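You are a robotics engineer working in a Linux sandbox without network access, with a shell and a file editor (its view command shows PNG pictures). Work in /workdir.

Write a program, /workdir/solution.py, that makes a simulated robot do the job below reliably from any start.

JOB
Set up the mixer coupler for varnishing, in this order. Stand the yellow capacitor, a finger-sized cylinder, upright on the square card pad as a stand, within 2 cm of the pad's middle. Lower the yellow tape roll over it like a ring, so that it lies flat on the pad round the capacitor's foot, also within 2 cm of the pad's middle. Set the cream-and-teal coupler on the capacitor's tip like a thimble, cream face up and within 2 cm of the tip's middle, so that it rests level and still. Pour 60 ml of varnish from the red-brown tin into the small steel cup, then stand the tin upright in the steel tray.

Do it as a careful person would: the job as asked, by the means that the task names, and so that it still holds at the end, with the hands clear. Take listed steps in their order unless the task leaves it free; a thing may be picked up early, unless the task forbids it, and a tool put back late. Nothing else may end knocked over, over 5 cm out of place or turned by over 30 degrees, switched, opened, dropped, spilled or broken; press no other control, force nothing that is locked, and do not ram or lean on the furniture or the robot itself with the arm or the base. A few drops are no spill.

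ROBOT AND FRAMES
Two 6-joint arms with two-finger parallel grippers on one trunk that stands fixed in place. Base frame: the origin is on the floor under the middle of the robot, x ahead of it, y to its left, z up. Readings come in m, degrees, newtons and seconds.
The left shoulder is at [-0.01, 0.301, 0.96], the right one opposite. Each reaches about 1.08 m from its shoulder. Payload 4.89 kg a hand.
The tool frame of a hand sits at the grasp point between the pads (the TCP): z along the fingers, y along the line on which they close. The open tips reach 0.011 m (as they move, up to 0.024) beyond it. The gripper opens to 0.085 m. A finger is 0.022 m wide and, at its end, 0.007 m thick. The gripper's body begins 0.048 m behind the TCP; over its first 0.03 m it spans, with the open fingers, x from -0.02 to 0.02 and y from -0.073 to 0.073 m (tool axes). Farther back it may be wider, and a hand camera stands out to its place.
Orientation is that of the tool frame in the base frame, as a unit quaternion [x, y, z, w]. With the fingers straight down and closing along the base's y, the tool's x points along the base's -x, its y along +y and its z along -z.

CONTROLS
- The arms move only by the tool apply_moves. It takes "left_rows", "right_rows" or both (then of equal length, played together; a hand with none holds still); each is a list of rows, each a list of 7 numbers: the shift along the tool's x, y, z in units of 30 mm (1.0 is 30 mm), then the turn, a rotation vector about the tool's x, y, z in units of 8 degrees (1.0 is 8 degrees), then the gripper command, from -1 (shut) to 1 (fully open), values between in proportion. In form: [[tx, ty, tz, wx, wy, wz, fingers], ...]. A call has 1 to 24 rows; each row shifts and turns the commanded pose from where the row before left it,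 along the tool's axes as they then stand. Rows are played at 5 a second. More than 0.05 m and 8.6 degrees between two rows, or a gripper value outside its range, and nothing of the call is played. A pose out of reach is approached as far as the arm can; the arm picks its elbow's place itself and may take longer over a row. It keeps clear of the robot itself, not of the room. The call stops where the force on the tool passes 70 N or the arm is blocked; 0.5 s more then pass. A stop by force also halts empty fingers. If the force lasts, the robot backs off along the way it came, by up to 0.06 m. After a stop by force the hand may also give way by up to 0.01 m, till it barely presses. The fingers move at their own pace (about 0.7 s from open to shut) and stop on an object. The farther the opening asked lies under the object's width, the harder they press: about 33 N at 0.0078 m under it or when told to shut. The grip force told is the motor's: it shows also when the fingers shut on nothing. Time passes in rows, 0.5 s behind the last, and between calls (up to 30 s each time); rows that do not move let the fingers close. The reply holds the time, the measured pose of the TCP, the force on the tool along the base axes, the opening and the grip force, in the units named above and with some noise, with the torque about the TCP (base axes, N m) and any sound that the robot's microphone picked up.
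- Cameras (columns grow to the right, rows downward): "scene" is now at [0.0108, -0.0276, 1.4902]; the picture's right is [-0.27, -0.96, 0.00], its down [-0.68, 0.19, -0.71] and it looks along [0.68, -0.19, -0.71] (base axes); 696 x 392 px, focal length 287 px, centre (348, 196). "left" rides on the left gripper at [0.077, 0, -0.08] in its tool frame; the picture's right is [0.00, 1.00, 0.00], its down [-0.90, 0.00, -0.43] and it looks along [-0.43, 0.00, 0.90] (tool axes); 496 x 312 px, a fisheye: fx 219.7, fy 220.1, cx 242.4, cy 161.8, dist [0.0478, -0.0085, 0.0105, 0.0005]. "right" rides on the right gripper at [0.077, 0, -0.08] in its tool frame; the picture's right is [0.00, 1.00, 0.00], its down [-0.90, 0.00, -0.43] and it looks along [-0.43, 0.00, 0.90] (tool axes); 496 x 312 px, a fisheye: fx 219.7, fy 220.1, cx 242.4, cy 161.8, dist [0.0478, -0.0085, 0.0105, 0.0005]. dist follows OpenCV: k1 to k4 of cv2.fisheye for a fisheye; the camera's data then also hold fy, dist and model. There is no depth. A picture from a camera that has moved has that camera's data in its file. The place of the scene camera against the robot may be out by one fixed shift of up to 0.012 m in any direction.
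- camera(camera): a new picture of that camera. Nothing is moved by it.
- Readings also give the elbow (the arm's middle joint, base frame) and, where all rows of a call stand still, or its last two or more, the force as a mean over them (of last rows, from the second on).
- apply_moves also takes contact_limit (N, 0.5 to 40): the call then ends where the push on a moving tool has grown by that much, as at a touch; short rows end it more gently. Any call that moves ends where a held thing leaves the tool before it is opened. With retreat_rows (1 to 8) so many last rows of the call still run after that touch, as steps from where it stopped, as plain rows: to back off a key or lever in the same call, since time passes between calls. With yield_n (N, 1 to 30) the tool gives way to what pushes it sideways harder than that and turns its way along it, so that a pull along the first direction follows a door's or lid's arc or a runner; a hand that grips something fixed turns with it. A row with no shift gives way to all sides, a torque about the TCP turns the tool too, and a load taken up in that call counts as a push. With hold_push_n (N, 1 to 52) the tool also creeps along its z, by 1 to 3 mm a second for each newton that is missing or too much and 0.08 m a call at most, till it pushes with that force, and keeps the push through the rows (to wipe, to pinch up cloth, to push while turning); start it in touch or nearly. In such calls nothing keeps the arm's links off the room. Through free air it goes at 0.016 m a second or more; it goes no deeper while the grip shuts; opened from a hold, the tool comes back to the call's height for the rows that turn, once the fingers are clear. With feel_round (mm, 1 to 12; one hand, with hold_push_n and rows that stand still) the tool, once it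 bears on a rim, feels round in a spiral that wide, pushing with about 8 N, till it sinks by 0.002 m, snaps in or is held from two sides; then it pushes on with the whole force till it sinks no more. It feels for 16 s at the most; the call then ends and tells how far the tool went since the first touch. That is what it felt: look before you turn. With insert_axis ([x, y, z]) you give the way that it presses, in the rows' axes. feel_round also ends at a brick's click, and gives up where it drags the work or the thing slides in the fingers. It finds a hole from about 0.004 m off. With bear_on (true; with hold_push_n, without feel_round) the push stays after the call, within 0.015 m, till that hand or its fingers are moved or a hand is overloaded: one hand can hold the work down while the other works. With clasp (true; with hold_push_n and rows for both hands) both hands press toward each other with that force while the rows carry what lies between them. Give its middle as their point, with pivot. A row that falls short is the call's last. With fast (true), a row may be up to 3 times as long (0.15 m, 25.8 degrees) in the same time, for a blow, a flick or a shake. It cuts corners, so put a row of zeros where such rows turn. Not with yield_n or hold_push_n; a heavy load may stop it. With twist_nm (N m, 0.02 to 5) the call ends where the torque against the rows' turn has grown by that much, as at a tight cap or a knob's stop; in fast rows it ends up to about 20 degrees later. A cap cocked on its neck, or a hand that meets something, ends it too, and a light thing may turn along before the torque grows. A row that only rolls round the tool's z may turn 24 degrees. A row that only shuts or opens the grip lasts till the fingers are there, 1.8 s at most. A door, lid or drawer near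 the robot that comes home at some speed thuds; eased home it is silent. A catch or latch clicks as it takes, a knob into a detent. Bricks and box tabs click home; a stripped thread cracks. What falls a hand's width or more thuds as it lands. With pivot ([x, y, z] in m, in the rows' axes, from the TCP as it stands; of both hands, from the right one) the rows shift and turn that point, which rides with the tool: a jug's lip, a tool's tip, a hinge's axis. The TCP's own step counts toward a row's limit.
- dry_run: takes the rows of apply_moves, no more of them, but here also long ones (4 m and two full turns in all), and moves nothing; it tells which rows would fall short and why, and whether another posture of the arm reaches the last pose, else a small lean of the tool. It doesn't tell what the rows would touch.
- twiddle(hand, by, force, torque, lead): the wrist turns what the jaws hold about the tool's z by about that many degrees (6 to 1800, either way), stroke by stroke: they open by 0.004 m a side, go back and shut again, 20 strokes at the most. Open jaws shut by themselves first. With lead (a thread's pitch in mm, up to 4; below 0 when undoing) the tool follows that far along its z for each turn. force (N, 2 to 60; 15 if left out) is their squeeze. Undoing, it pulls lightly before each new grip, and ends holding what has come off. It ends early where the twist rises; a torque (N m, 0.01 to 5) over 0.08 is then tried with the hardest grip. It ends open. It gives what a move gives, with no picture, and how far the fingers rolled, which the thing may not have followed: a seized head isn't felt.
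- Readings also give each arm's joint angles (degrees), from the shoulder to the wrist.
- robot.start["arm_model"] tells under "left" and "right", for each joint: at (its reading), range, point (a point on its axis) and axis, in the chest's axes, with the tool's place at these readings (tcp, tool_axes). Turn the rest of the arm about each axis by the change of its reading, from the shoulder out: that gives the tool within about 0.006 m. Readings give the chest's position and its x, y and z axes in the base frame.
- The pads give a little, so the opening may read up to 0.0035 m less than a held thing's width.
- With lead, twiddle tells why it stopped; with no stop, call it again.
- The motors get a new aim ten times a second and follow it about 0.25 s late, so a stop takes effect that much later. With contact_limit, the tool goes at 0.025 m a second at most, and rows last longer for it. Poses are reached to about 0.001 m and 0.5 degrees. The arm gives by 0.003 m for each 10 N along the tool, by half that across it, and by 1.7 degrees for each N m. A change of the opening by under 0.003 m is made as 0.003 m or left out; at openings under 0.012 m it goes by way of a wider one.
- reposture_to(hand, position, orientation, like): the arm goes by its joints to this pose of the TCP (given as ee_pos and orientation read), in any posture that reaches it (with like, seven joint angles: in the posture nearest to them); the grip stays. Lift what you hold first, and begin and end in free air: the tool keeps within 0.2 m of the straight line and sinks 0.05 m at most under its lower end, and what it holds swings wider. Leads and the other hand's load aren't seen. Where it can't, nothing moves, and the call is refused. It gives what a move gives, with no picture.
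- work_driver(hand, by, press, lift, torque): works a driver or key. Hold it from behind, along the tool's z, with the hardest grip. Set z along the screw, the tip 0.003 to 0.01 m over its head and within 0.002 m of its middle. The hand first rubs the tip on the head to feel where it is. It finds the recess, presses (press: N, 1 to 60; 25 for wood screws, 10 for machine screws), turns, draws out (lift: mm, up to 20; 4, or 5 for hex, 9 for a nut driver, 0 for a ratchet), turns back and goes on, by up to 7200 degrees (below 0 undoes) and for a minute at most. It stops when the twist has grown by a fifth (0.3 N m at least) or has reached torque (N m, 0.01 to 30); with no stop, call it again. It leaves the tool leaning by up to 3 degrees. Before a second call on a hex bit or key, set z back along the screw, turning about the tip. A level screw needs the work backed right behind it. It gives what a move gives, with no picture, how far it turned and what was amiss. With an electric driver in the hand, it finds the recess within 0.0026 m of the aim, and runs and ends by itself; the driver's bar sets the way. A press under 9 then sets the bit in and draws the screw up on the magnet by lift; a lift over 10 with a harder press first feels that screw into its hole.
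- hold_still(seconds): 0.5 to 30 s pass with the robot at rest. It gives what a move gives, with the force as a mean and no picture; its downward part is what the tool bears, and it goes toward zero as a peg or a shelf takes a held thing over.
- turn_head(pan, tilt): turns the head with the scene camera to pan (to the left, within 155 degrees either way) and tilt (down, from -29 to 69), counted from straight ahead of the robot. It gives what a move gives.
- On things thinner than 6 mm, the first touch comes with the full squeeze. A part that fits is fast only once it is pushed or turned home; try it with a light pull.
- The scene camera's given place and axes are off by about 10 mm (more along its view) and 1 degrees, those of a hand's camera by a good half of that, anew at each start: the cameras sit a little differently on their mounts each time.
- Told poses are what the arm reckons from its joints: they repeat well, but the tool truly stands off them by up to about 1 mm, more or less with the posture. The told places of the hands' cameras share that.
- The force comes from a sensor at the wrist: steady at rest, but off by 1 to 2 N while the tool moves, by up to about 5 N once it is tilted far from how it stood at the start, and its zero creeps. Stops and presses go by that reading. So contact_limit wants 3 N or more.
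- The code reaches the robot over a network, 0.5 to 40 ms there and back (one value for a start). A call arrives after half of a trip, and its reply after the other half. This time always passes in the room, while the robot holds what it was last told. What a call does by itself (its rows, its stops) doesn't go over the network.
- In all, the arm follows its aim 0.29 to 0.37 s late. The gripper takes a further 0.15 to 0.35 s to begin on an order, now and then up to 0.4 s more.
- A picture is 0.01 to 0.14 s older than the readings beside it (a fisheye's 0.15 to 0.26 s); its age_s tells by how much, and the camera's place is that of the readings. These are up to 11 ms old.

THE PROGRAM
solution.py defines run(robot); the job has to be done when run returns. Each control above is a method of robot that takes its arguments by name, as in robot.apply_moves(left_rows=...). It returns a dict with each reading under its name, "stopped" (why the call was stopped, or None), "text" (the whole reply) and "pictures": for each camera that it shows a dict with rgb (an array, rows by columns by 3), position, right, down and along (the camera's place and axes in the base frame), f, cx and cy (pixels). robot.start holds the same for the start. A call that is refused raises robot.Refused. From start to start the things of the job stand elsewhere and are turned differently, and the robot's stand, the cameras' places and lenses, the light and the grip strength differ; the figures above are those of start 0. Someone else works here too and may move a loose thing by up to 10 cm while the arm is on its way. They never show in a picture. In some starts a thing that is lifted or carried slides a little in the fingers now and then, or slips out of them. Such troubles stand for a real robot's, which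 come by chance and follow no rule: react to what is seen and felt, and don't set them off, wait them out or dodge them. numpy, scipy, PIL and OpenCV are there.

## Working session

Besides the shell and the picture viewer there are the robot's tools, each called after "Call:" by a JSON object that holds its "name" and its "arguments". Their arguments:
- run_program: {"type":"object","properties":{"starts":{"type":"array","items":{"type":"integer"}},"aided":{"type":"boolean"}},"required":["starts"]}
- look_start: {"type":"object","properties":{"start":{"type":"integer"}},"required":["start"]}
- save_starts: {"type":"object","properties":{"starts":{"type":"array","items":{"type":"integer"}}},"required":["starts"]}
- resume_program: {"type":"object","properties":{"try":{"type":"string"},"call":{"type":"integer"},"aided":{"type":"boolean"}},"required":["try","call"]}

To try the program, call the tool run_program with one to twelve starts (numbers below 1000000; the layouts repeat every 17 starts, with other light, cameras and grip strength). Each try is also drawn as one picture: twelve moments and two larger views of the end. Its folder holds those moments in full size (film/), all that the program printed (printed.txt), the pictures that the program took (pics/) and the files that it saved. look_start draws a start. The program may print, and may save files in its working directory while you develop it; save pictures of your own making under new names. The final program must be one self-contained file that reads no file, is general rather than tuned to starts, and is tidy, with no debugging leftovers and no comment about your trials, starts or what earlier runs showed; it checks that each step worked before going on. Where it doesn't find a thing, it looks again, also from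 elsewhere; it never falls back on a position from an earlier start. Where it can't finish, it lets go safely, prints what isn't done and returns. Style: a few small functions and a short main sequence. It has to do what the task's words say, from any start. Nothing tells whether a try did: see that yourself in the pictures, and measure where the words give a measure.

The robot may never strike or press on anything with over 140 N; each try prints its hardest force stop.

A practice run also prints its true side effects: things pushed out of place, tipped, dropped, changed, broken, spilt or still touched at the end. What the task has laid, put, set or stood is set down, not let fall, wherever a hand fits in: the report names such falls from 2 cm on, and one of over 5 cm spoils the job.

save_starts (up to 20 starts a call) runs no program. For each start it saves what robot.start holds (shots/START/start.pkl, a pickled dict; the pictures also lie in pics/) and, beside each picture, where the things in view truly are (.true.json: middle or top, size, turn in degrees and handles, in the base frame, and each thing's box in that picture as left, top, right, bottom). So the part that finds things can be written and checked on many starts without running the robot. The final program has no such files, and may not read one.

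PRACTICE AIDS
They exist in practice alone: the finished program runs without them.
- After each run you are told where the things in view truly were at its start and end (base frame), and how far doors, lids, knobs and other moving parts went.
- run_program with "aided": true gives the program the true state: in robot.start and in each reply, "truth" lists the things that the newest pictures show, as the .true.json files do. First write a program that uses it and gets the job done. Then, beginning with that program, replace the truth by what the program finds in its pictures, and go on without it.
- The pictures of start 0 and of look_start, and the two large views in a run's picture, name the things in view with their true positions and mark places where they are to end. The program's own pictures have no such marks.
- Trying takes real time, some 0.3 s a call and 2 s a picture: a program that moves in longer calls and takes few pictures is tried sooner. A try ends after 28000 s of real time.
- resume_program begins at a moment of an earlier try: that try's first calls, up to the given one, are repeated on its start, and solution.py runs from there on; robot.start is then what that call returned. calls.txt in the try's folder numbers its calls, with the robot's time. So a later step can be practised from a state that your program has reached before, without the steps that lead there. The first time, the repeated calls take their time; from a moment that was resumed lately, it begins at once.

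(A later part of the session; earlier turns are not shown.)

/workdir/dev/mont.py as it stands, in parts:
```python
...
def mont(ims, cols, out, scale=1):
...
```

```bash
cd /workdir && cat dev/aided1.py dev/rec.py dev/cam.py dev/mont.py; nproc; free -g
```

```text
@dataclass
class Kind:
    radius: float
    height: float
    hold: tuple = None
    width: float = 0
KINDS = {'capacitor': Kind(.013,.052,(.036,.008),.0265), 'tape': Kind(.026,.018,(.0125,.015),.051), 'coupler': Kind(.026,.026,(.023,.009),.048),
         'pad': Kind(.056,.003), 'tin': Kind(.042,.065,(.043,0),.082), 'cup': Kind(.032,.045), 'tray': Kind(.136,.035)}
KEYS = {'capacitor':'fan capacitor','tape':'tape roll','coupler':'mixer coupler','pad':'card pad','tin':'varnish tin','cup':'oil cup','tray':'parts tray'}
def grip_pose(name, foot, az, lean):
    h, z = KINDS[name].hold
    return shift(*foot[:3] + h*UP) @ turn(z=az) @ leaning(lean) @ shift(z=-z)
def lifted(pose, h): return shift(z=h) @ pose

class Job:
    def __init__(s, robot):
        s.robot = robot; s.arms = [Arm(robot, side, robot.start) for side in ('left','right')]
        s.places = {}; s.tilt = {}; s.take(robot.start)
    def take(s, r):
        for t in r['truth']:
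            for n, k in KEYS.items():
                if k in t['name']:
                    s.places[n] = shift(*t['centre']) @ shift(z=-KINDS[n].height/2) @ turn(z=t['yaw']); s.tilt[n] = t['tilt']
    def look(s, arm, tag):
        s.robot.tag = tag
        old = {n: p.copy() for n, p in s.places.items()}
        r = s.robot.camera(camera=arm.side); s.take(r)
        for n in old:
            d = norm(old[n][:3,3]-s.places[n][:3,3])
            if d > .004 and n != getattr(s, 'held', None): print('   MOVED', n, round(d,3), 'at', tag, arm.reading['time'])
    def foot(s, n): return s.places[n][:3,3]
    def gap(s, balls, skip):
        gaps = [1.0]
        for n, pl in s.places.items():
            if n in skip: continue
            x, y, z = apply(inv(pl), balls[:,:3]).T
            out = np.hypot(np.maximum(abs(x)-.08,0), np.maximum(abs(y)-.11,0)) if n == 'tray' else np.maximum(np.hypot(x,y)-KINDS[n].radius,0)
            gaps.append((np.hypot(out, np.maximum(z-KINDS[n].height,0))-balls[:,3]).min())
        return min(gaps)
    def cost(s, arm, poses, skip):
        if not all(arm.reaches(p) for p in poses): return np.inf
        balls = np.vstack([arm.balls(p) for p in poses])
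        gap = s.gap(balls, skip)
        spare = min(arm.posture(p)[0] for p in poses)
        back = (balls[:,0]+balls[:,3])[balls[:,2]-balls[:,3] < TABLE+.17].max(initial=0)
        return 300*max(0,.025-gap) + 30*max(0,.05-spare) + 20*max(0, back-.93) + abs(arm.heading(poses[0])-arm.heading(arm.aim))/360
    def best_grip(s, arm, name, foot, lean, skip, azs=range(0,360,10)):
        return min(((s.cost(arm, [g, lifted(g,.1)], skip), az) for az in azs for g in [grip_pose(name, foot, az, lean)]))
    def azs(s, name):
        return bearing(s.places[name][:3,0]) + 22.5 + np.arange(8)*45 if name == 'coupler' else range(0,360,10)
    def park(s, arm):
        s.rise(arm)
        arm.go(shift(.48, .55*np.sign(arm.base[1]), 1.1) @ turn(z=180) @ leaning(0), step=.045, twist=8)
    def rise(s, arm, z=.9):
        if arm.aim[2,3] < z-.005: arm.go(lifted(arm.aim, z-arm.aim[2,3]))
    def use(s, arm):
        for o in s.arms:
            if o is not arm and abs(o.aim[1,3]-.55*np.sign(o.base[1]))+abs(o.aim[0,3]-.48) > .02: s.park(o)
    def survey(s):
        for arm in s.arms:
            sign = np.sign(arm.base[1])
            s.use(arm) if arm.side == 'right' else s.park(s.arms[1])
            for x, y in [(.6,0),(.72,.12),(.74,.3),(.74,.5),(.56,.45)]:
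                arm.go(shift(x, sign*y, 1.08) @ turn(z=180) @ leaning(0), step=.045); s.look(arm, 'survey')
    def calibrate(s, arm, name):
        if arm.calibrated: return
        top = s.foot(name) + KINDS[name].height*UP
        for lean in (0, 15, 30, 45):
            axis = shift(*top) @ turn(z=bearing(top-arm.base)) @ leaning(lean)
            views = [axis @ turn(z=-roll) @ shift(x, y, -d) for roll, x, y, d in
                     [(180,0,0,.17),(290,0,0,.17),(290,0,0,.08),(180,-.05,.05,.07),(180,.03,-.04,.08),(70,0,0,.08),(70,-.04,0,.14)]]
            if all(arm.reaches(v) for v in views): break
        print('calib', arm.side, name, lean, [round(s.gap(arm.balls(v), ()),3) for v in views], [arm.reaches(v) for v in views])
        for v in views:
            if arm.reaches(v) and s.gap(arm.balls(v), ()) > .01:
                arm.go(v, step=.045, twist=8); s.look(arm, 'calib '+name)
        arm.calibrated = True
    def pick(s, arm, name, lean):
        s.use(arm); s.rise(arm); s.calibrate(arm, name); s.rise(arm)
        back = .032 if name == 'tin' else 0
        for _ in range(4):
            foot = s.foot(name).copy()
            c, az = s.best_grip(arm, name, foot, lean, [name], s.azs(name))
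            g = grip_pose(name, foot, az, lean); way = turn(z=az)[:3,0]*back
            print('pick', name, arm.side, lean, round(c,2), round(az), np.round(arm.posture(g)[:3],3))
            arm.go(shift(*(.07*UP-way)) @ g); s.look(arm, 'hover '+name)
            if norm(foot-s.foot(name)) < .003: break
            s.rise(arm)
        arm.go_exactly(shift(*(.04*UP-way)) @ g)
        left = arm.feel(-.04*UP, step=.006)
        if back:
            arm.go_exactly(shift(*-way) @ g); s.look(arm, 'behind '+name)
            left += arm.feel(way)
        s.look(arm, 'around '+name)
        print('  left', left, 'miss', np.round((arm.pose-g)[:3,3]*1000,1))
        w = arm.jaws(0); s.held = name
        if name == 'tin':
            ws = [w]; base = arm.aim.copy(); c = s.foot(name)*[1,1,0]
            sg = 1 if arm.posture(base)[2] < 180 else -1
            def regrip(a):
                arm.jaws(OPEN); arm.go(shift(*c) @ turn(z=a) @ shift(*-c) @ base, twist=4); return arm.jaws(0)
            for a in (7.5, 15, 22.5): ws.append(regrip(sg*a))
            print('  widths', ws, 'yaw', bearing(s.places[name][:3,0]), az, sg)
            ph = np.angle(np.sum(-np.array(ws)*np.exp(2j*np.pi*np.arange(4)/4)))/2/np.pi*30 % 30
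            w = regrip(sg*ph); print('  phase', ph, w)
        s.look(arm, 'gripped '+name)
        s.inhand = inv(arm.pose) @ s.places[name]
        print('  width', w, arm.read('grip_force'))
        arm.go(lifted(arm.aim, .095), step=.03); s.report(arm, name, 'lifted')
    def report(s, arm, name, tag):
        s.look(arm, f'{tag} {name}')
        now = inv(arm.pose) @ (s.foot(name)+KINDS[name].height/2*UP).tolist().__add__([1])
        was = s.inhand @ [0,0,KINDS[name].height/2,1]
        print(f'  {tag}', arm.reading['time'], 'slid', np.round((now-was)[:3]*1000), 'tilt', s.tilt[name], 'w', arm.read('gripper_width'), arm.read('grip_force'))
    def place(s, arm, name, on, dz, lean, skip):
        for _ in range(3):
            foot = s.foot(on) + dz*UP
            c, az = s.best_grip(arm, name, foot, lean, skip)
            g = grip_pose(name, foot, az, lean)
            print('place', name, round(c,2), round(az), np.round(arm.posture(g)[:3],3))
            hover = lifted(g, TABLE+.085-foot[2])
            arm.go(shift(*-turn(z=az)[:3,0]*(.04 if name != 'tin' else .06)) @ hover, step=.03); s.report(arm, name, 'near')
            if norm(foot - s.foot(on) - dz*UP) < .003: break
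        arm.go_exactly(hover, step=.03); s.report(arm, name, 'over')
        if name != 'coupler': arm.go_exactly(lifted(g, .06 if name == 'tape' else .02))
        left = arm.feel((g[2,3]-arm.aim[2,3]-.008)*UP)
        print('  left', left, 'miss', np.round((arm.pose-g)[:3,3]*1000,1)); s.report(arm, name, 'down')
        arm.jaws(OPEN)
        if name == 'tin': arm.go(shift(*-turn(z=az)[:3,0]*.032) @ arm.aim, step=.01)
        arm.go(lifted(arm.aim, .07)); s.look(arm, 'placed '+name); s.held = None
    def stack(s, name, on, dz, skip):
        opts = [(s.best_grip(a, name, s.foot(name), lean, [name], s.azs(name))[0] + s.best_grip(a, name, s.foot(on)+dz*UP, lean, skip)[0] + lean/30 + (not a.calibrated), i, lean) for i, a in enumerate(s.arms) for lean in (25, 40)]
        print(name, np.round(opts,1).tolist())
        _, i, lean = min(opts); arm = s.arms[i]
        s.pick(arm, name, lean); s.place(arm, name, on, dz, lean, skip)
    def pour_pose(s, az, skew, th):
        t = np.radians(max(th,1)); h = min((0.009+0.02*np.cos(t))/np.sin(t), 0.014+0.065*np.cos(t))
        tin = shift(*s.foot('cup') + (.045+h)*UP) @ turn(z=az) @ shift(x=-.012) @ turn(y=th) @ shift(-.042,0,-.065)
        return tin @ grip_pose('tin', np.zeros(3), skew, 45)
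    def best_pour(s, arm):
        return min((s.cost(arm, [s.pour_pose(az, k, th) for th in (0,25,45,60,80)], ['tin','cup']) + abs(k)/20, az, k) for az in range(0,360,15) for k in (0,-20,20,-40,40))
    def pour(s):
        opts = [(s.best_grip(a,'tin',s.foot('tin'),45,['tin'])[0] + s.best_pour(a)[0] + s.best_grip(a,'tin',s.foot('tray'),45,['tin','tray'])[0], i) for i, a in enumerate(s.arms)]
        print('tin', opts); arm = s.arms[min(opts)[1]]
        s.use(arm); s.rise(arm)
        c, az, k = s.best_pour(arm)
        s.pick(arm, 'tin', 45)
        for _ in range(3):
            cup = s.foot('cup').copy()
            c, az, k = s.best_pour(arm); print('pour', c, az, k)
            p0 = s.pour_pose(az, k, 0)
            arm.go(shift(*(-turn(z=az)[:3,0]*.03+.03*UP)) @ p0, step=.03, twist=6); s.report(arm, 'tin', 'cupnear')
            if norm(cup-s.foot('cup')) < .003: break
        arm.go(p0, step=.01); s.report(arm, 'tin', 'pour0')
        last = 0
        for th in (20, 35, 42, 48, 54, 59, 63):
            arm.follow(lambda f: s.pour_pose(az, k, last+f*(th-last)), twist=3 if th < 40 else 1.2); last = th
            arm.wait(1.5); s.report(arm, 'tin', f'pour{th}')
        for th in (45, 0):
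            arm.follow(lambda f: s.pour_pose(az, k, last+f*(th-last)), twist=4); last = th
            arm.wait(1); s.report(arm, 'tin', f'back{th}')
        s.rise(arm, .89)
        s.place(arm, 'tin', 'tray', .003, 45, ['tin','tray'])
        s.rise(arm)
        c, az = s.best_grip(arm, 'tin', s.foot('cup')+.03*UP, 25, ['cup'])
        for b in (0, .1):
            arm.go(shift(*(-turn(z=az)[:3,0]*b+.06*UP)) @ grip_pose('tin', s.foot('cup'), az, 25)); s.look(arm, 'cupend')
        s.park(arm)
def run(robot):
    j = Job(robot); j.survey()
    j.stack('capacitor','pad',.003,['capacitor','pad'])
    j.stack('tape','capacitor',0,['capacitor','pad','tape'])
    j.stack('coupler','capacitor',.052,['capacitor','pad','tape','coupler'])
    j.pour()

# ---- development wrapper: records every call and reply
import pickle as _pickle, traceback as _tb
_job_run = run
class _Rec:
    def __init__(s, robot):
        s.robot, s.start, s.Refused, s.log, s.tag = robot, robot.start, robot.Refused, [('start', {}, robot.start, '')], ''
    def __getattr__(s, name):
        def call(**kw):
            r = getattr(s.robot, name)(**kw)
            s.log.append((name, kw, r, s.tag))
            return r
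        return call
def run(robot):
    rec = _Rec(robot)
    import contextlib
    try:
        with open('out.txt', 'w') as f, contextlib.redirect_stdout(f):
            _job_run(rec)
    except Exception:
        _tb.print_exc(file=__import__('sys').stdout)
    finally:
        _pickle.dump(rec.log, open('log.pkl', 'wb'))
import numpy as np, cv2
def project(c, P):
    d = np.asarray(P, float) - c['position']
    x, y, z = d @ c['right'], d @ c['down'], d @ c['along']
    if 'dist' in c:
        r = np.hypot(x, y) + 1e-12
        t = np.arctan2(r, z); k = c['dist']
        s = t*(1 + k[0]*t**2 + k[1]*t**4 + k[2]*t**6 + k[3]*t**8)/r
        return np.stack([c['cx'] + c['f']*x*s, c['cy'] + c['fy']*y*s], -1)
    z = np.maximum(z, 1e-6)
    return np.stack([c['cx'] + c['f']*x/z, c['cy'] + c['f']*y/z], -1)
def rays(c, uv):
    uv = np.asarray(uv, float)
    x, y = (uv[...,0]-c['cx'])/c['f'], (uv[...,1]-c['cy'])/c.get('fy', c['f'])
    z = np.ones_like(x)
    if 'dist' in c:
        r = np.hypot(x, y)+1e-12; t = r.copy(); k = c['dist']
        for _ in range(8):
            t = r/(1 + k[0]*t**2 + k[1]*t**4 + k[2]*t**6 + k[3]*t**8)
        x, y, z = x/r*np.sin(t), y/r*np.sin(t), np.cos(t)
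    return x[...,None]*c['right'] + y[...,None]*c['down'] + z[...,None]*c['along']
def onplane(c, uv, z):
    d = rays(c, uv)
    return c['position'] + d*((z-c['position'][2])/d[...,2])[...,None]
def ortho(c, ctr, z, half, res):
    g = np.arange(-half, half+res/2, res)
    X, Y = np.meshgrid(ctr[0]+g, ctr[1]+g, indexing='ij')
    uv = project(c, np.stack([X, Y, np.full_like(X, z)], -1)).astype(np.float32)
    return cv2.remap(c['rgb'], uv[...,0], uv[...,1], cv2.INTER_CUBIC)
import sys, numpy as np
from PIL import Image
def mont(ims, cols, out, scale=1):
    ims=[np.array(i) for i in ims]
    h=max(i.shape[0] for i in ims); w=max(i.shape[1] for i in ims)
    rows=(len(ims)+cols-1)//cols
    M=np.zeros((rows*h,cols*w,3),np.uint8)
    for k,i in enumerate(ims):
        if i.ndim==2: i=np.dstack([i]*3)
        M[k//cols*h:k//cols*h+i.shape[0],k%cols*w:k%cols*w+i.shape[1]]=i[...,:3]
    im=Image.fromarray(M)
    if scale!=1: im=im.resize((int(im.width*scale),int(im.height*scale)),Image.LANCZOS)
    im.save(out)
2
               total        used        free      shared  buff/cache   available
Mem:               3           0           3           0           0           3
Swap:              0           0           0
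```

```bash
cd /workdir && cat > dev/logs.py <<'EOF'
import pickle, glob, numpy as np
from scipy.spatial.transform import Rotation
KEYS = {'capacitor':'fan capacitor','tape':'tape roll','coupler':'mixer coupler','pad':'card pad','tin':'varnish tin','cup':'oil cup','tray':'parts tray'}
def shots(run):
    """list of dict(tag, side, pic, pose, truth, width)"""
    log = pickle.load(open(f'/workdir/runs/{run}/log.pkl','rb'))
    out = []; last = log[0][2]
    for name, kw, r, tag in log:
        if name == 'camera':
            side = kw['camera']
            d = dict(tag=tag, side=side, pic=r['pictures'][side], truth={n: t for t in r.get('truth', []) for n, k in KEYS.items() if k in t['name']}, time=last['time'])
            if side != 'scene':
                P = np.eye(4); P[:3,3] = last[f'{side}_ee_pos']; P[:3,:3] = Rotation.from_quat(last[f'{side}_orientation']).as_matrix()
                d['pose'] = P; d['width'] = last[f'{side}_gripper_width']
            out.append(d)
        elif 'left_ee_pos' in r: last = r
    return log[0][2], out
RUNS = ['008_start0','008_start1','009_start2','009_start3','009_start4','009_start5','009_start6','009_start12']
EOF
cd dev && python -c "
from logs import *
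from mont import mont
st, S = shots('009_start3')
print([ (i,s['tag'],s['side'][0]) for i,s in enumerate(S)])
print({k:(v.shape if hasattr(v,'shape') else v) for k,v in S[0]['pic'].items()})
print(S[0]['truth'])
mont([s['pic']['rgb'] for s in S[:10]]+[st['pictures'][k]['rgb'][:312,:496] for k in ('left','right')], 3, '../pics/m.png')
"; python -c "import cv2, scipy, numpy; print(cv2.__version__, scipy.__version__, numpy.__version__)"
```

```text
[(0, 'survey', 'l'), (1, 'survey', 'l'), (2, 'survey', 'l'), (3, 'survey', 'l'), (4, 'survey', 'l'), (5, 'survey', 'r'), (6, 'survey', 'r'), (7, 'survey', 'r'), (8, 'survey', 'r'), (9, 'survey', 'r'), (10, 'calib capacitor', 'r'), (11, 'calib capacitor', 'r'), (12, 'calib capacitor', 'r'), (13, 'calib capacitor', 'r'), (14, 'calib capacitor', 'r'), (15, 'calib capacitor', 'r'), (16, 'calib capacitor', 'r'), (17, 'hover capacitor', 'r'), (18, 'around capacitor', 'r'), (19, 'gripped capacitor', 'r'), (20, 'lifted capacitor', 'r'), (21, 'near capacitor', 'r'), (22, 'over capacitor', 'r'), (23, 'down capacitor', 'r'), (24, 'placed capacitor', 'r'), (25, 'hover tape', 'r'), (26, 'around tape', 'r'), (27, 'gripped tape', 'r'), (28, 'lifted tape', 'r'), (29, 'near tape', 'r'), (30, 'over tape', 'r'), (31, 'down tape', 'r'), (32, 'placed tape', 'r'), (33, 'hover coupler', 'r'), (34, 'around coupler', 'r'), (35, 'gripped coupler', 'r'), (36, 'lifted coupler', 'r'), (37, 'near coupler', 'r'), (38, 'over coupler', 'r'), (39, 'down coupler', 'r'), (40, 'placed coupler', 'r'), (41, 'calib tin', 'l'), (42, 'calib tin', 'l'), (43, 'calib tin', 'l'), (44, 'calib tin', 'l'), (45, 'calib tin', 'l'), (46, 'calib tin', 'l'), (47, 'calib tin', 'l'), (48, 'hover tin', 'l'), (49, 'behind tin', 'l'), (50, 'around tin', 'l'), (51, 'gripped tin', 'l'), (52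, 'lifted tin', 'l'), (53, 'cupnear tin', 'l'), (54, 'pour0 tin', 'l'), (55, 'pour20 tin', 'l'), (56, 'pour35 tin', 'l'), (57, 'pour42 tin', 'l'), (58, 'pour48 tin', 'l'), (59, 'pour54 tin', 'l'), (60, 'pour59 tin', 'l'), (61, 'pour63 tin', 'l'), (62, 'back45 tin', 'l'), (63, 'back0 tin', 'l'), (64, 'near tin', 'l'), (65, 'over tin', 'l'), (66, 'down tin', 'l'), (67, 'placed tin', 'l'), (68, 'cupend', 'l'), (69, 'cupend', 'l')]
{'position': (3,), 'right': (3,), 'down': (3,), 'along': (3,), 'f': 219.7, 'cx': 242.4, 'cy': 161.8, 'fy': 220.1, 'dist': (4,), 'model': 'fisheye', 'age_s': 0.201, 'rgb': (312, 496, 3)}
{'capacitor': {'name': '2.25 microfarad fan capacitor', 'centre': [0.742, -0.223, 0.786], 'size': [0.027, 0.027, 0.052], 'yaw': 22.0, 'tilt': 0, 'foot_top_z': [0.76, 0.812]}, 'pad': {'name': 'corrugated card pad', 'centre': [0.759, 0.047, 0.761], 'size': [0.11, 0.111, 0.003], 'yaw': 7.0, 'tilt': 0, 'foot_top_z': [0.76, 0.763]}, 'tape': {'name': 'insulating tape roll', 'centre': [0.761, -0.306, 0.769], 'size': [0.053, 0.05, 0.018], 'yaw': -8.0, 'tilt': 0, 'foot_top_z': [0.76, 0.778]}, 'coupler': {'name': 'mixer coupler', 'centre': [0.867, 0.064, 0.773], 'size': [0.052, 0.052, 0.026], 'yaw': 46.0, 'tilt': 0, 'foot_top_z': [0.76, 0.786]}, 'tin': {'name': 'varnish tin', 'centre': [0.714, 0.303, 0.792], 'size': [0.084, 0.084, 0.065], 'yaw': 90.0, 'tilt': 0, 'foot_top_z': [0.76, 0.825]}, 'cup': {'name': 'steel oil cup', 'centre': [0.834, 0.377, 0.783], 'size': [0.064, 0.061, 0.045], 'yaw': -21.0, 'tilt': 0, 'foot_top_z': [0.76, 0.805]}, 'tray': {'name': 'steel parts tray', 'centre': [0.863, 0.603, 0.777], 'size': [0.16, 0.22, 0.035], 'yaw': 137.0, 'tilt': 0, 'foot_top_z': [0.76, 0.795]}}
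4.12.0 1.16.1 2.3.5
```

View /workdir/pics/m.png

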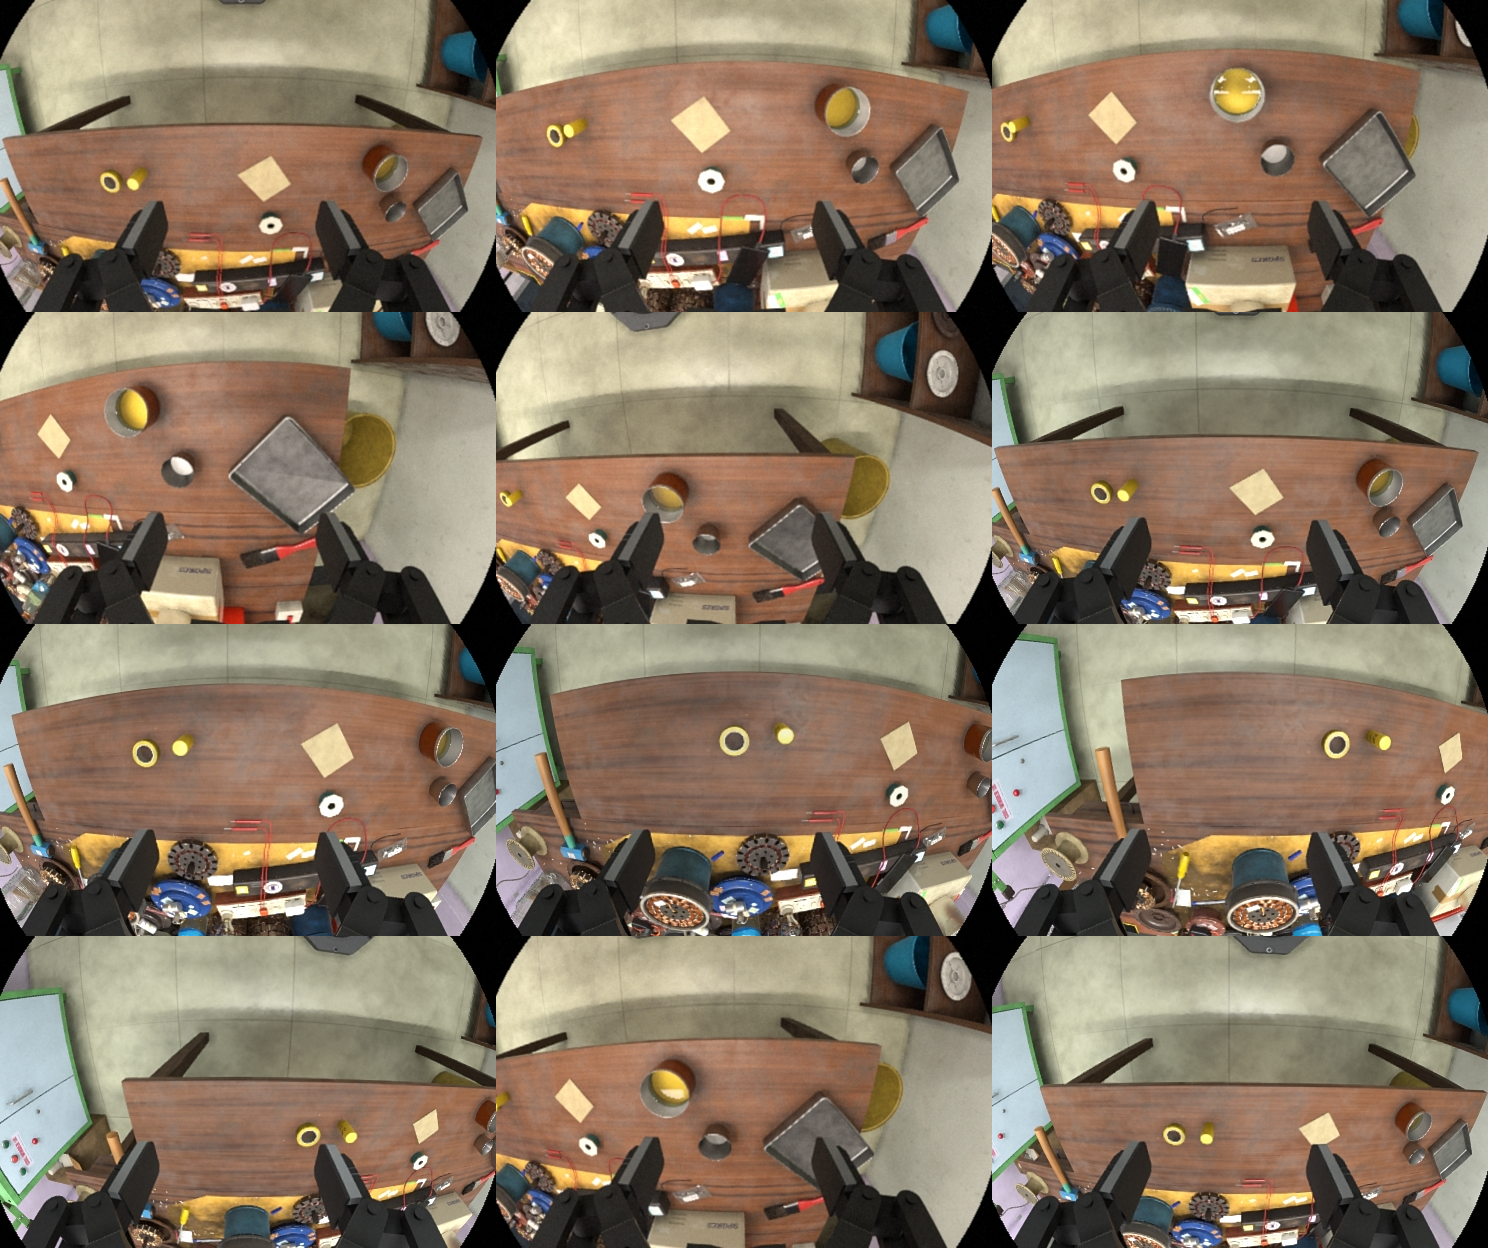

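```bash
cd /workdir/dev && python -c "
from logs import *
from mont import mont
st, S = shots('009_start3')
mont([S[i]['pic']['rgb'] for i in (10,12,13,17,18,19,21,22,23,25,26,27,29,30,31)], 3, '../pics/m.png')
mont([S[i]['pic']['rgb'] for i in (32,33,34,35,37,38,39,40,43,48,49,51,53,54,64)], 3, '../pics/m2.png')
"
```

```text
(no output)
```

View /workdir/pics/m.png

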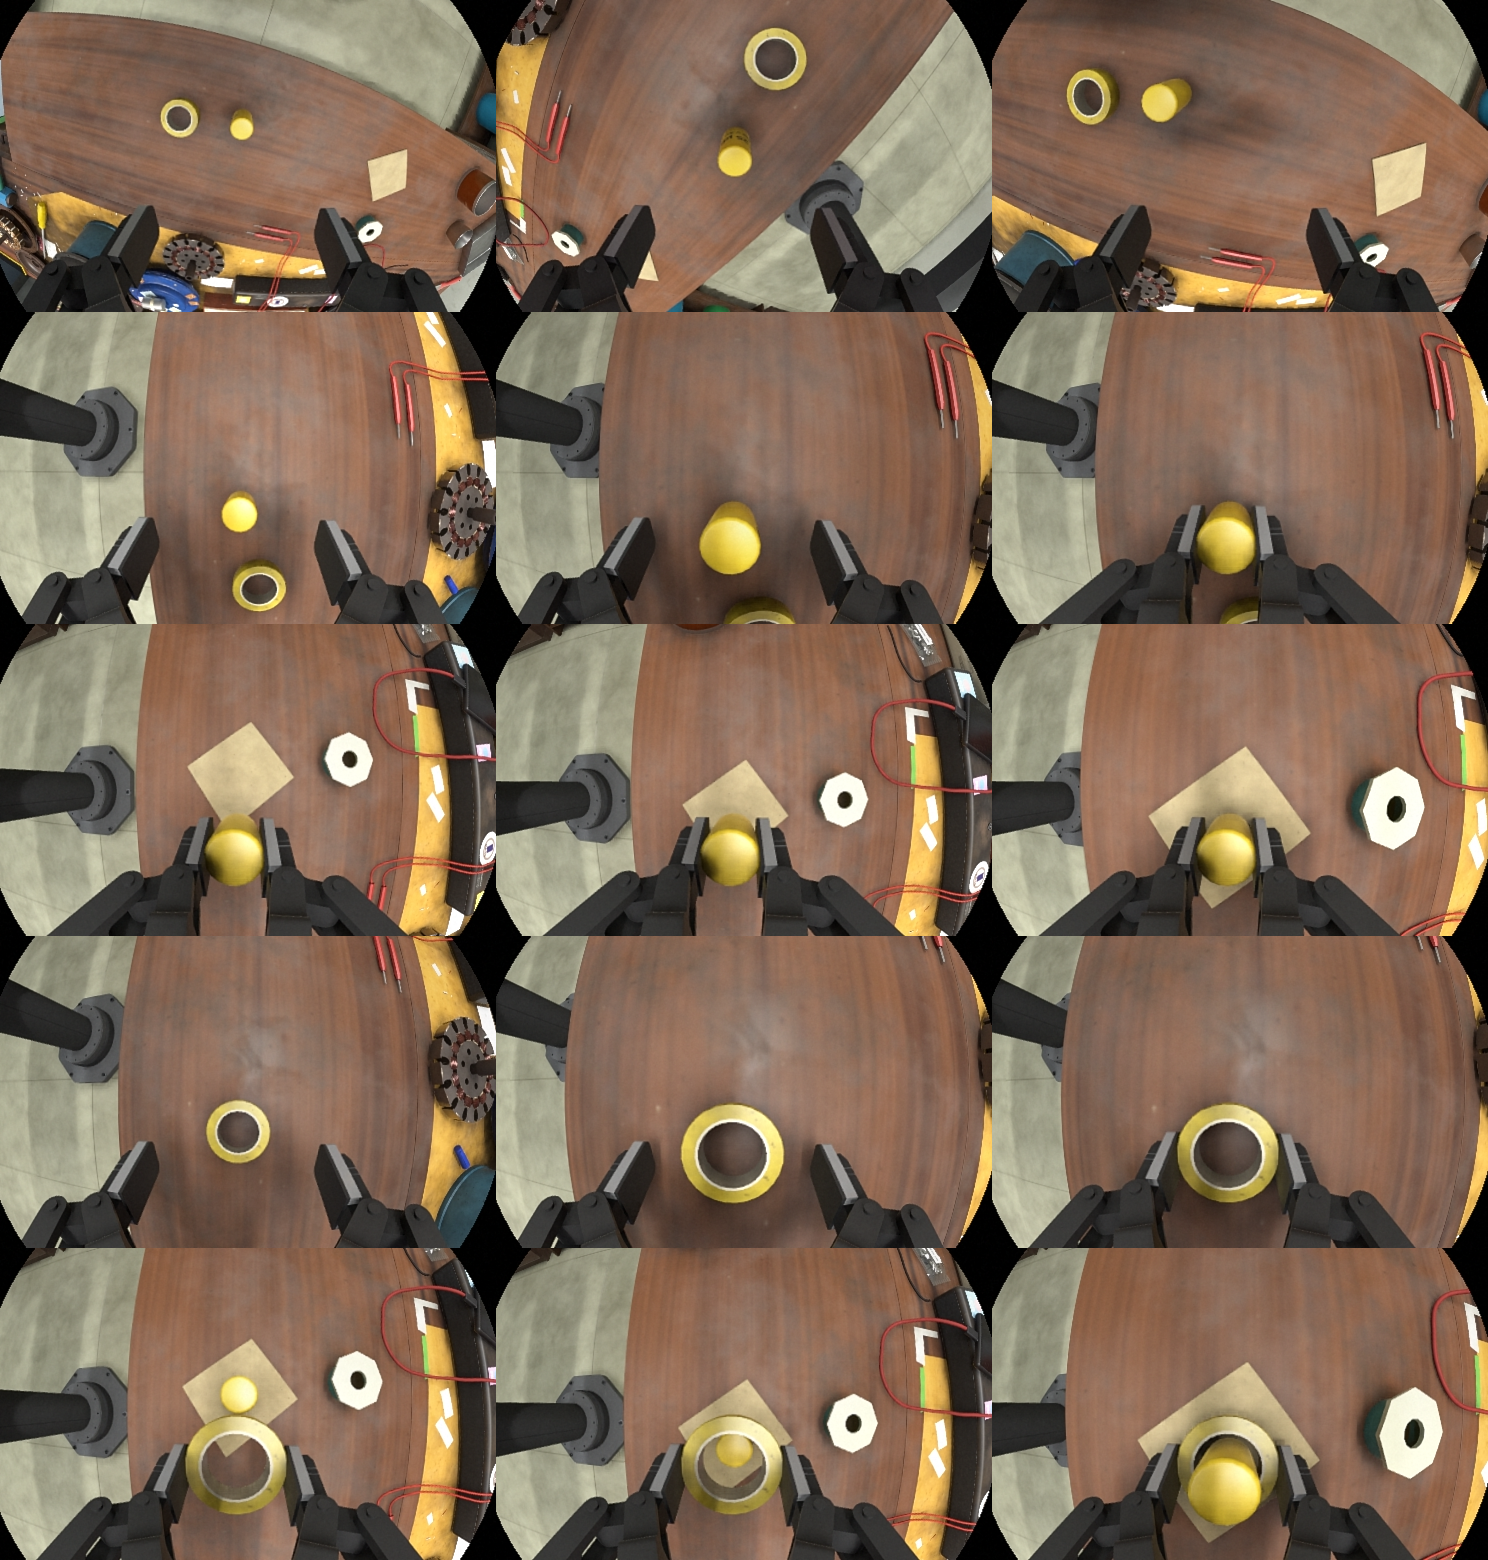

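View /workdir/pics/m2.png

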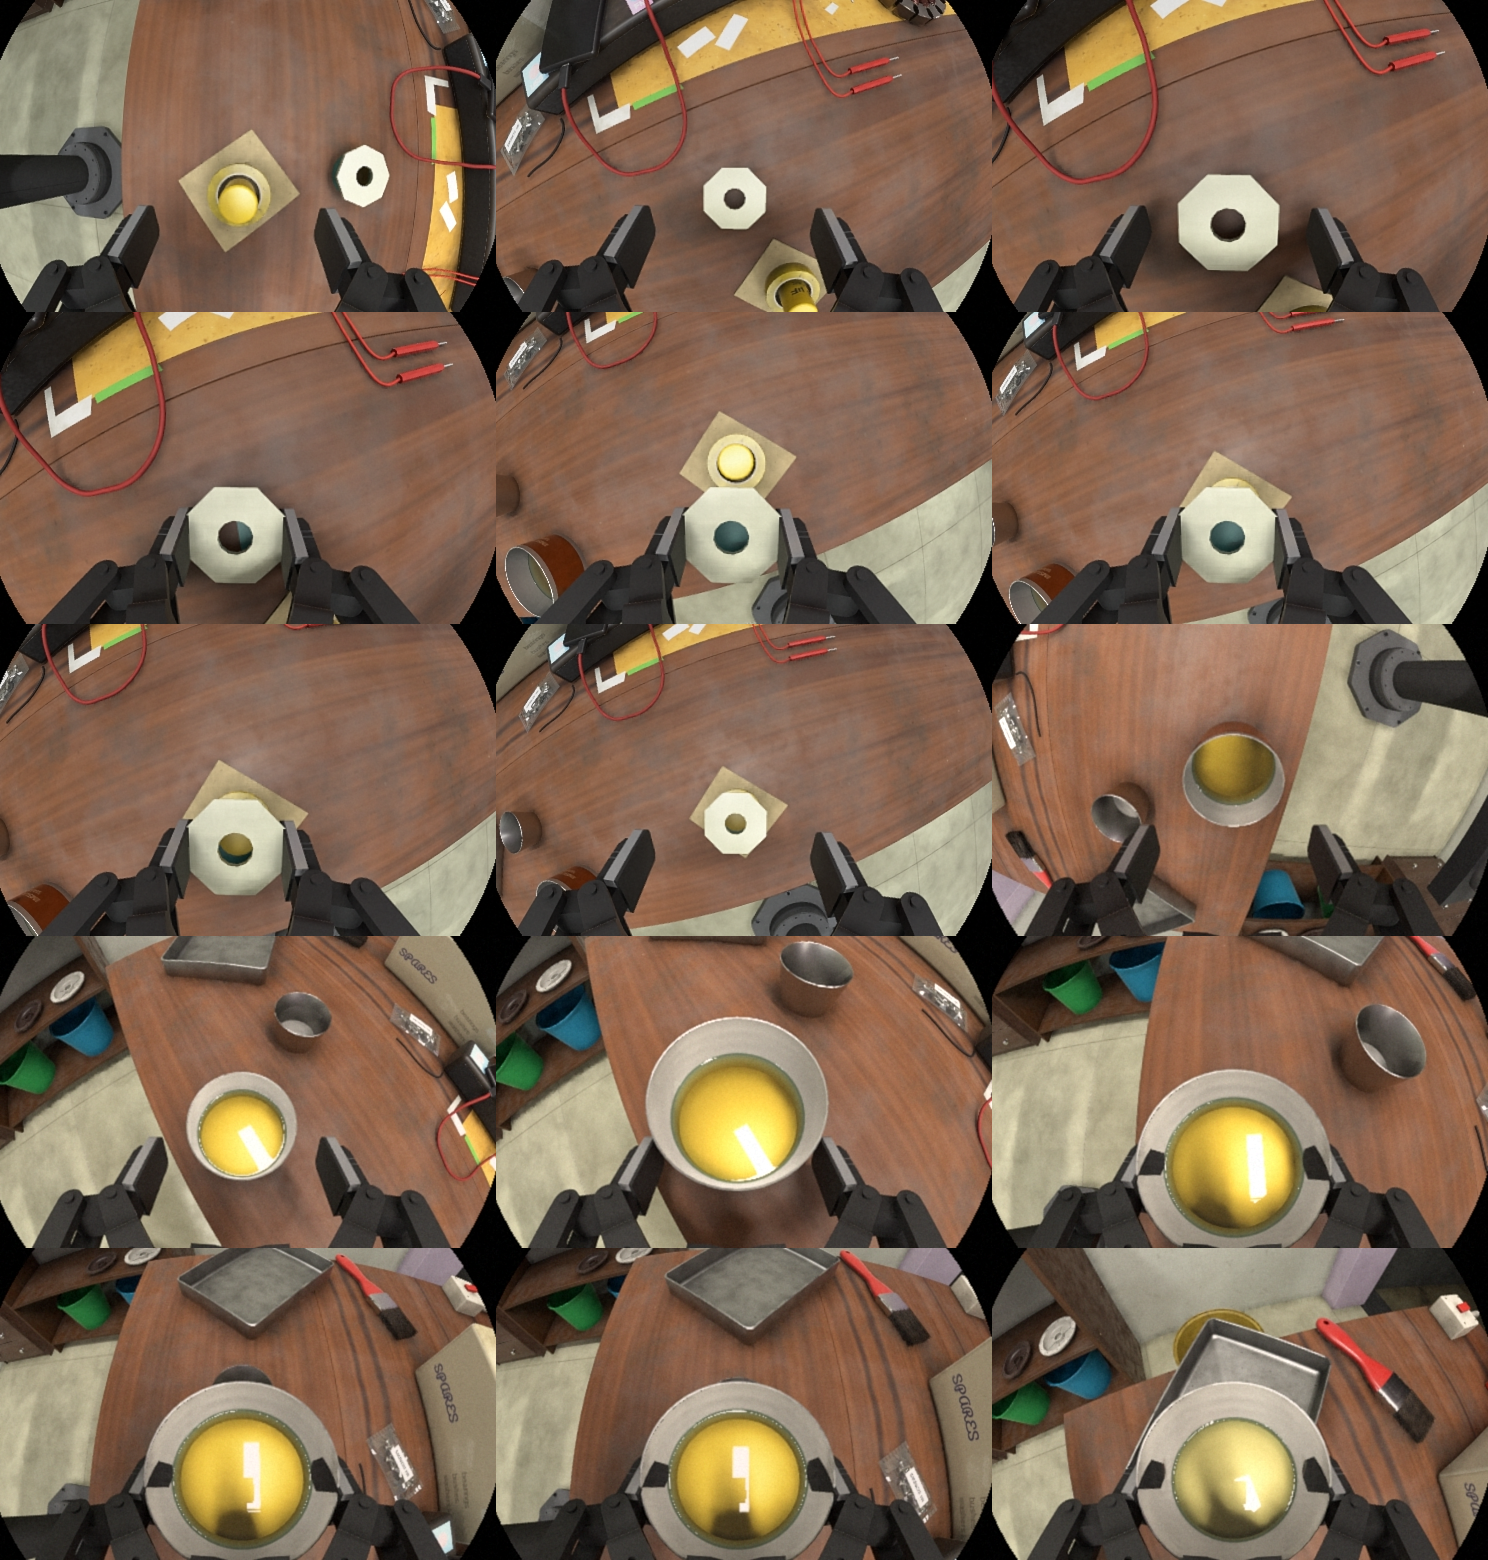

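```bash
cd /workdir/dev && cat > t_col.py <<'EOF'
from logs import *
from mont import mont
import cv2, sys
def ramp(x,a,b): return np.clip((x-a)/(b-a),0,1)
def classes(pic):
    r,g,b = np.log(cv2.GaussianBlur(pic['rgb'].astype(np.float32),(0,0),0.6)+6).transpose(2,0,1)
    red, yel = r-g, g-b
    w = (red>.18)&(red<.5)&(yel>0.02)&(yel<.4)&(g>3.7)
    red, yel, lum = [a-np.median(a[w]) for a in (red,yel,g)]
    return red, yel, lum
ims=[]
for run in RUNS:
    st,S = shots(run)
    for i in (2,6):
        red,yel,lum = classes(S[i]['pic'])
        if (i==2) == (RUNS.index(run)%2==0):
            ims.append(S[i]['pic']['rgb'])
            ims.append(np.uint8(255*ramp(red,-.4,.1)))
            ims.append(np.uint8(255*ramp(yel,-.3,.7)))
ims=[i[40:230] for i in ims]
mont(ims,3,'../pics/m.png')
EOF
python t_col.py
```

```text
(no output)
```

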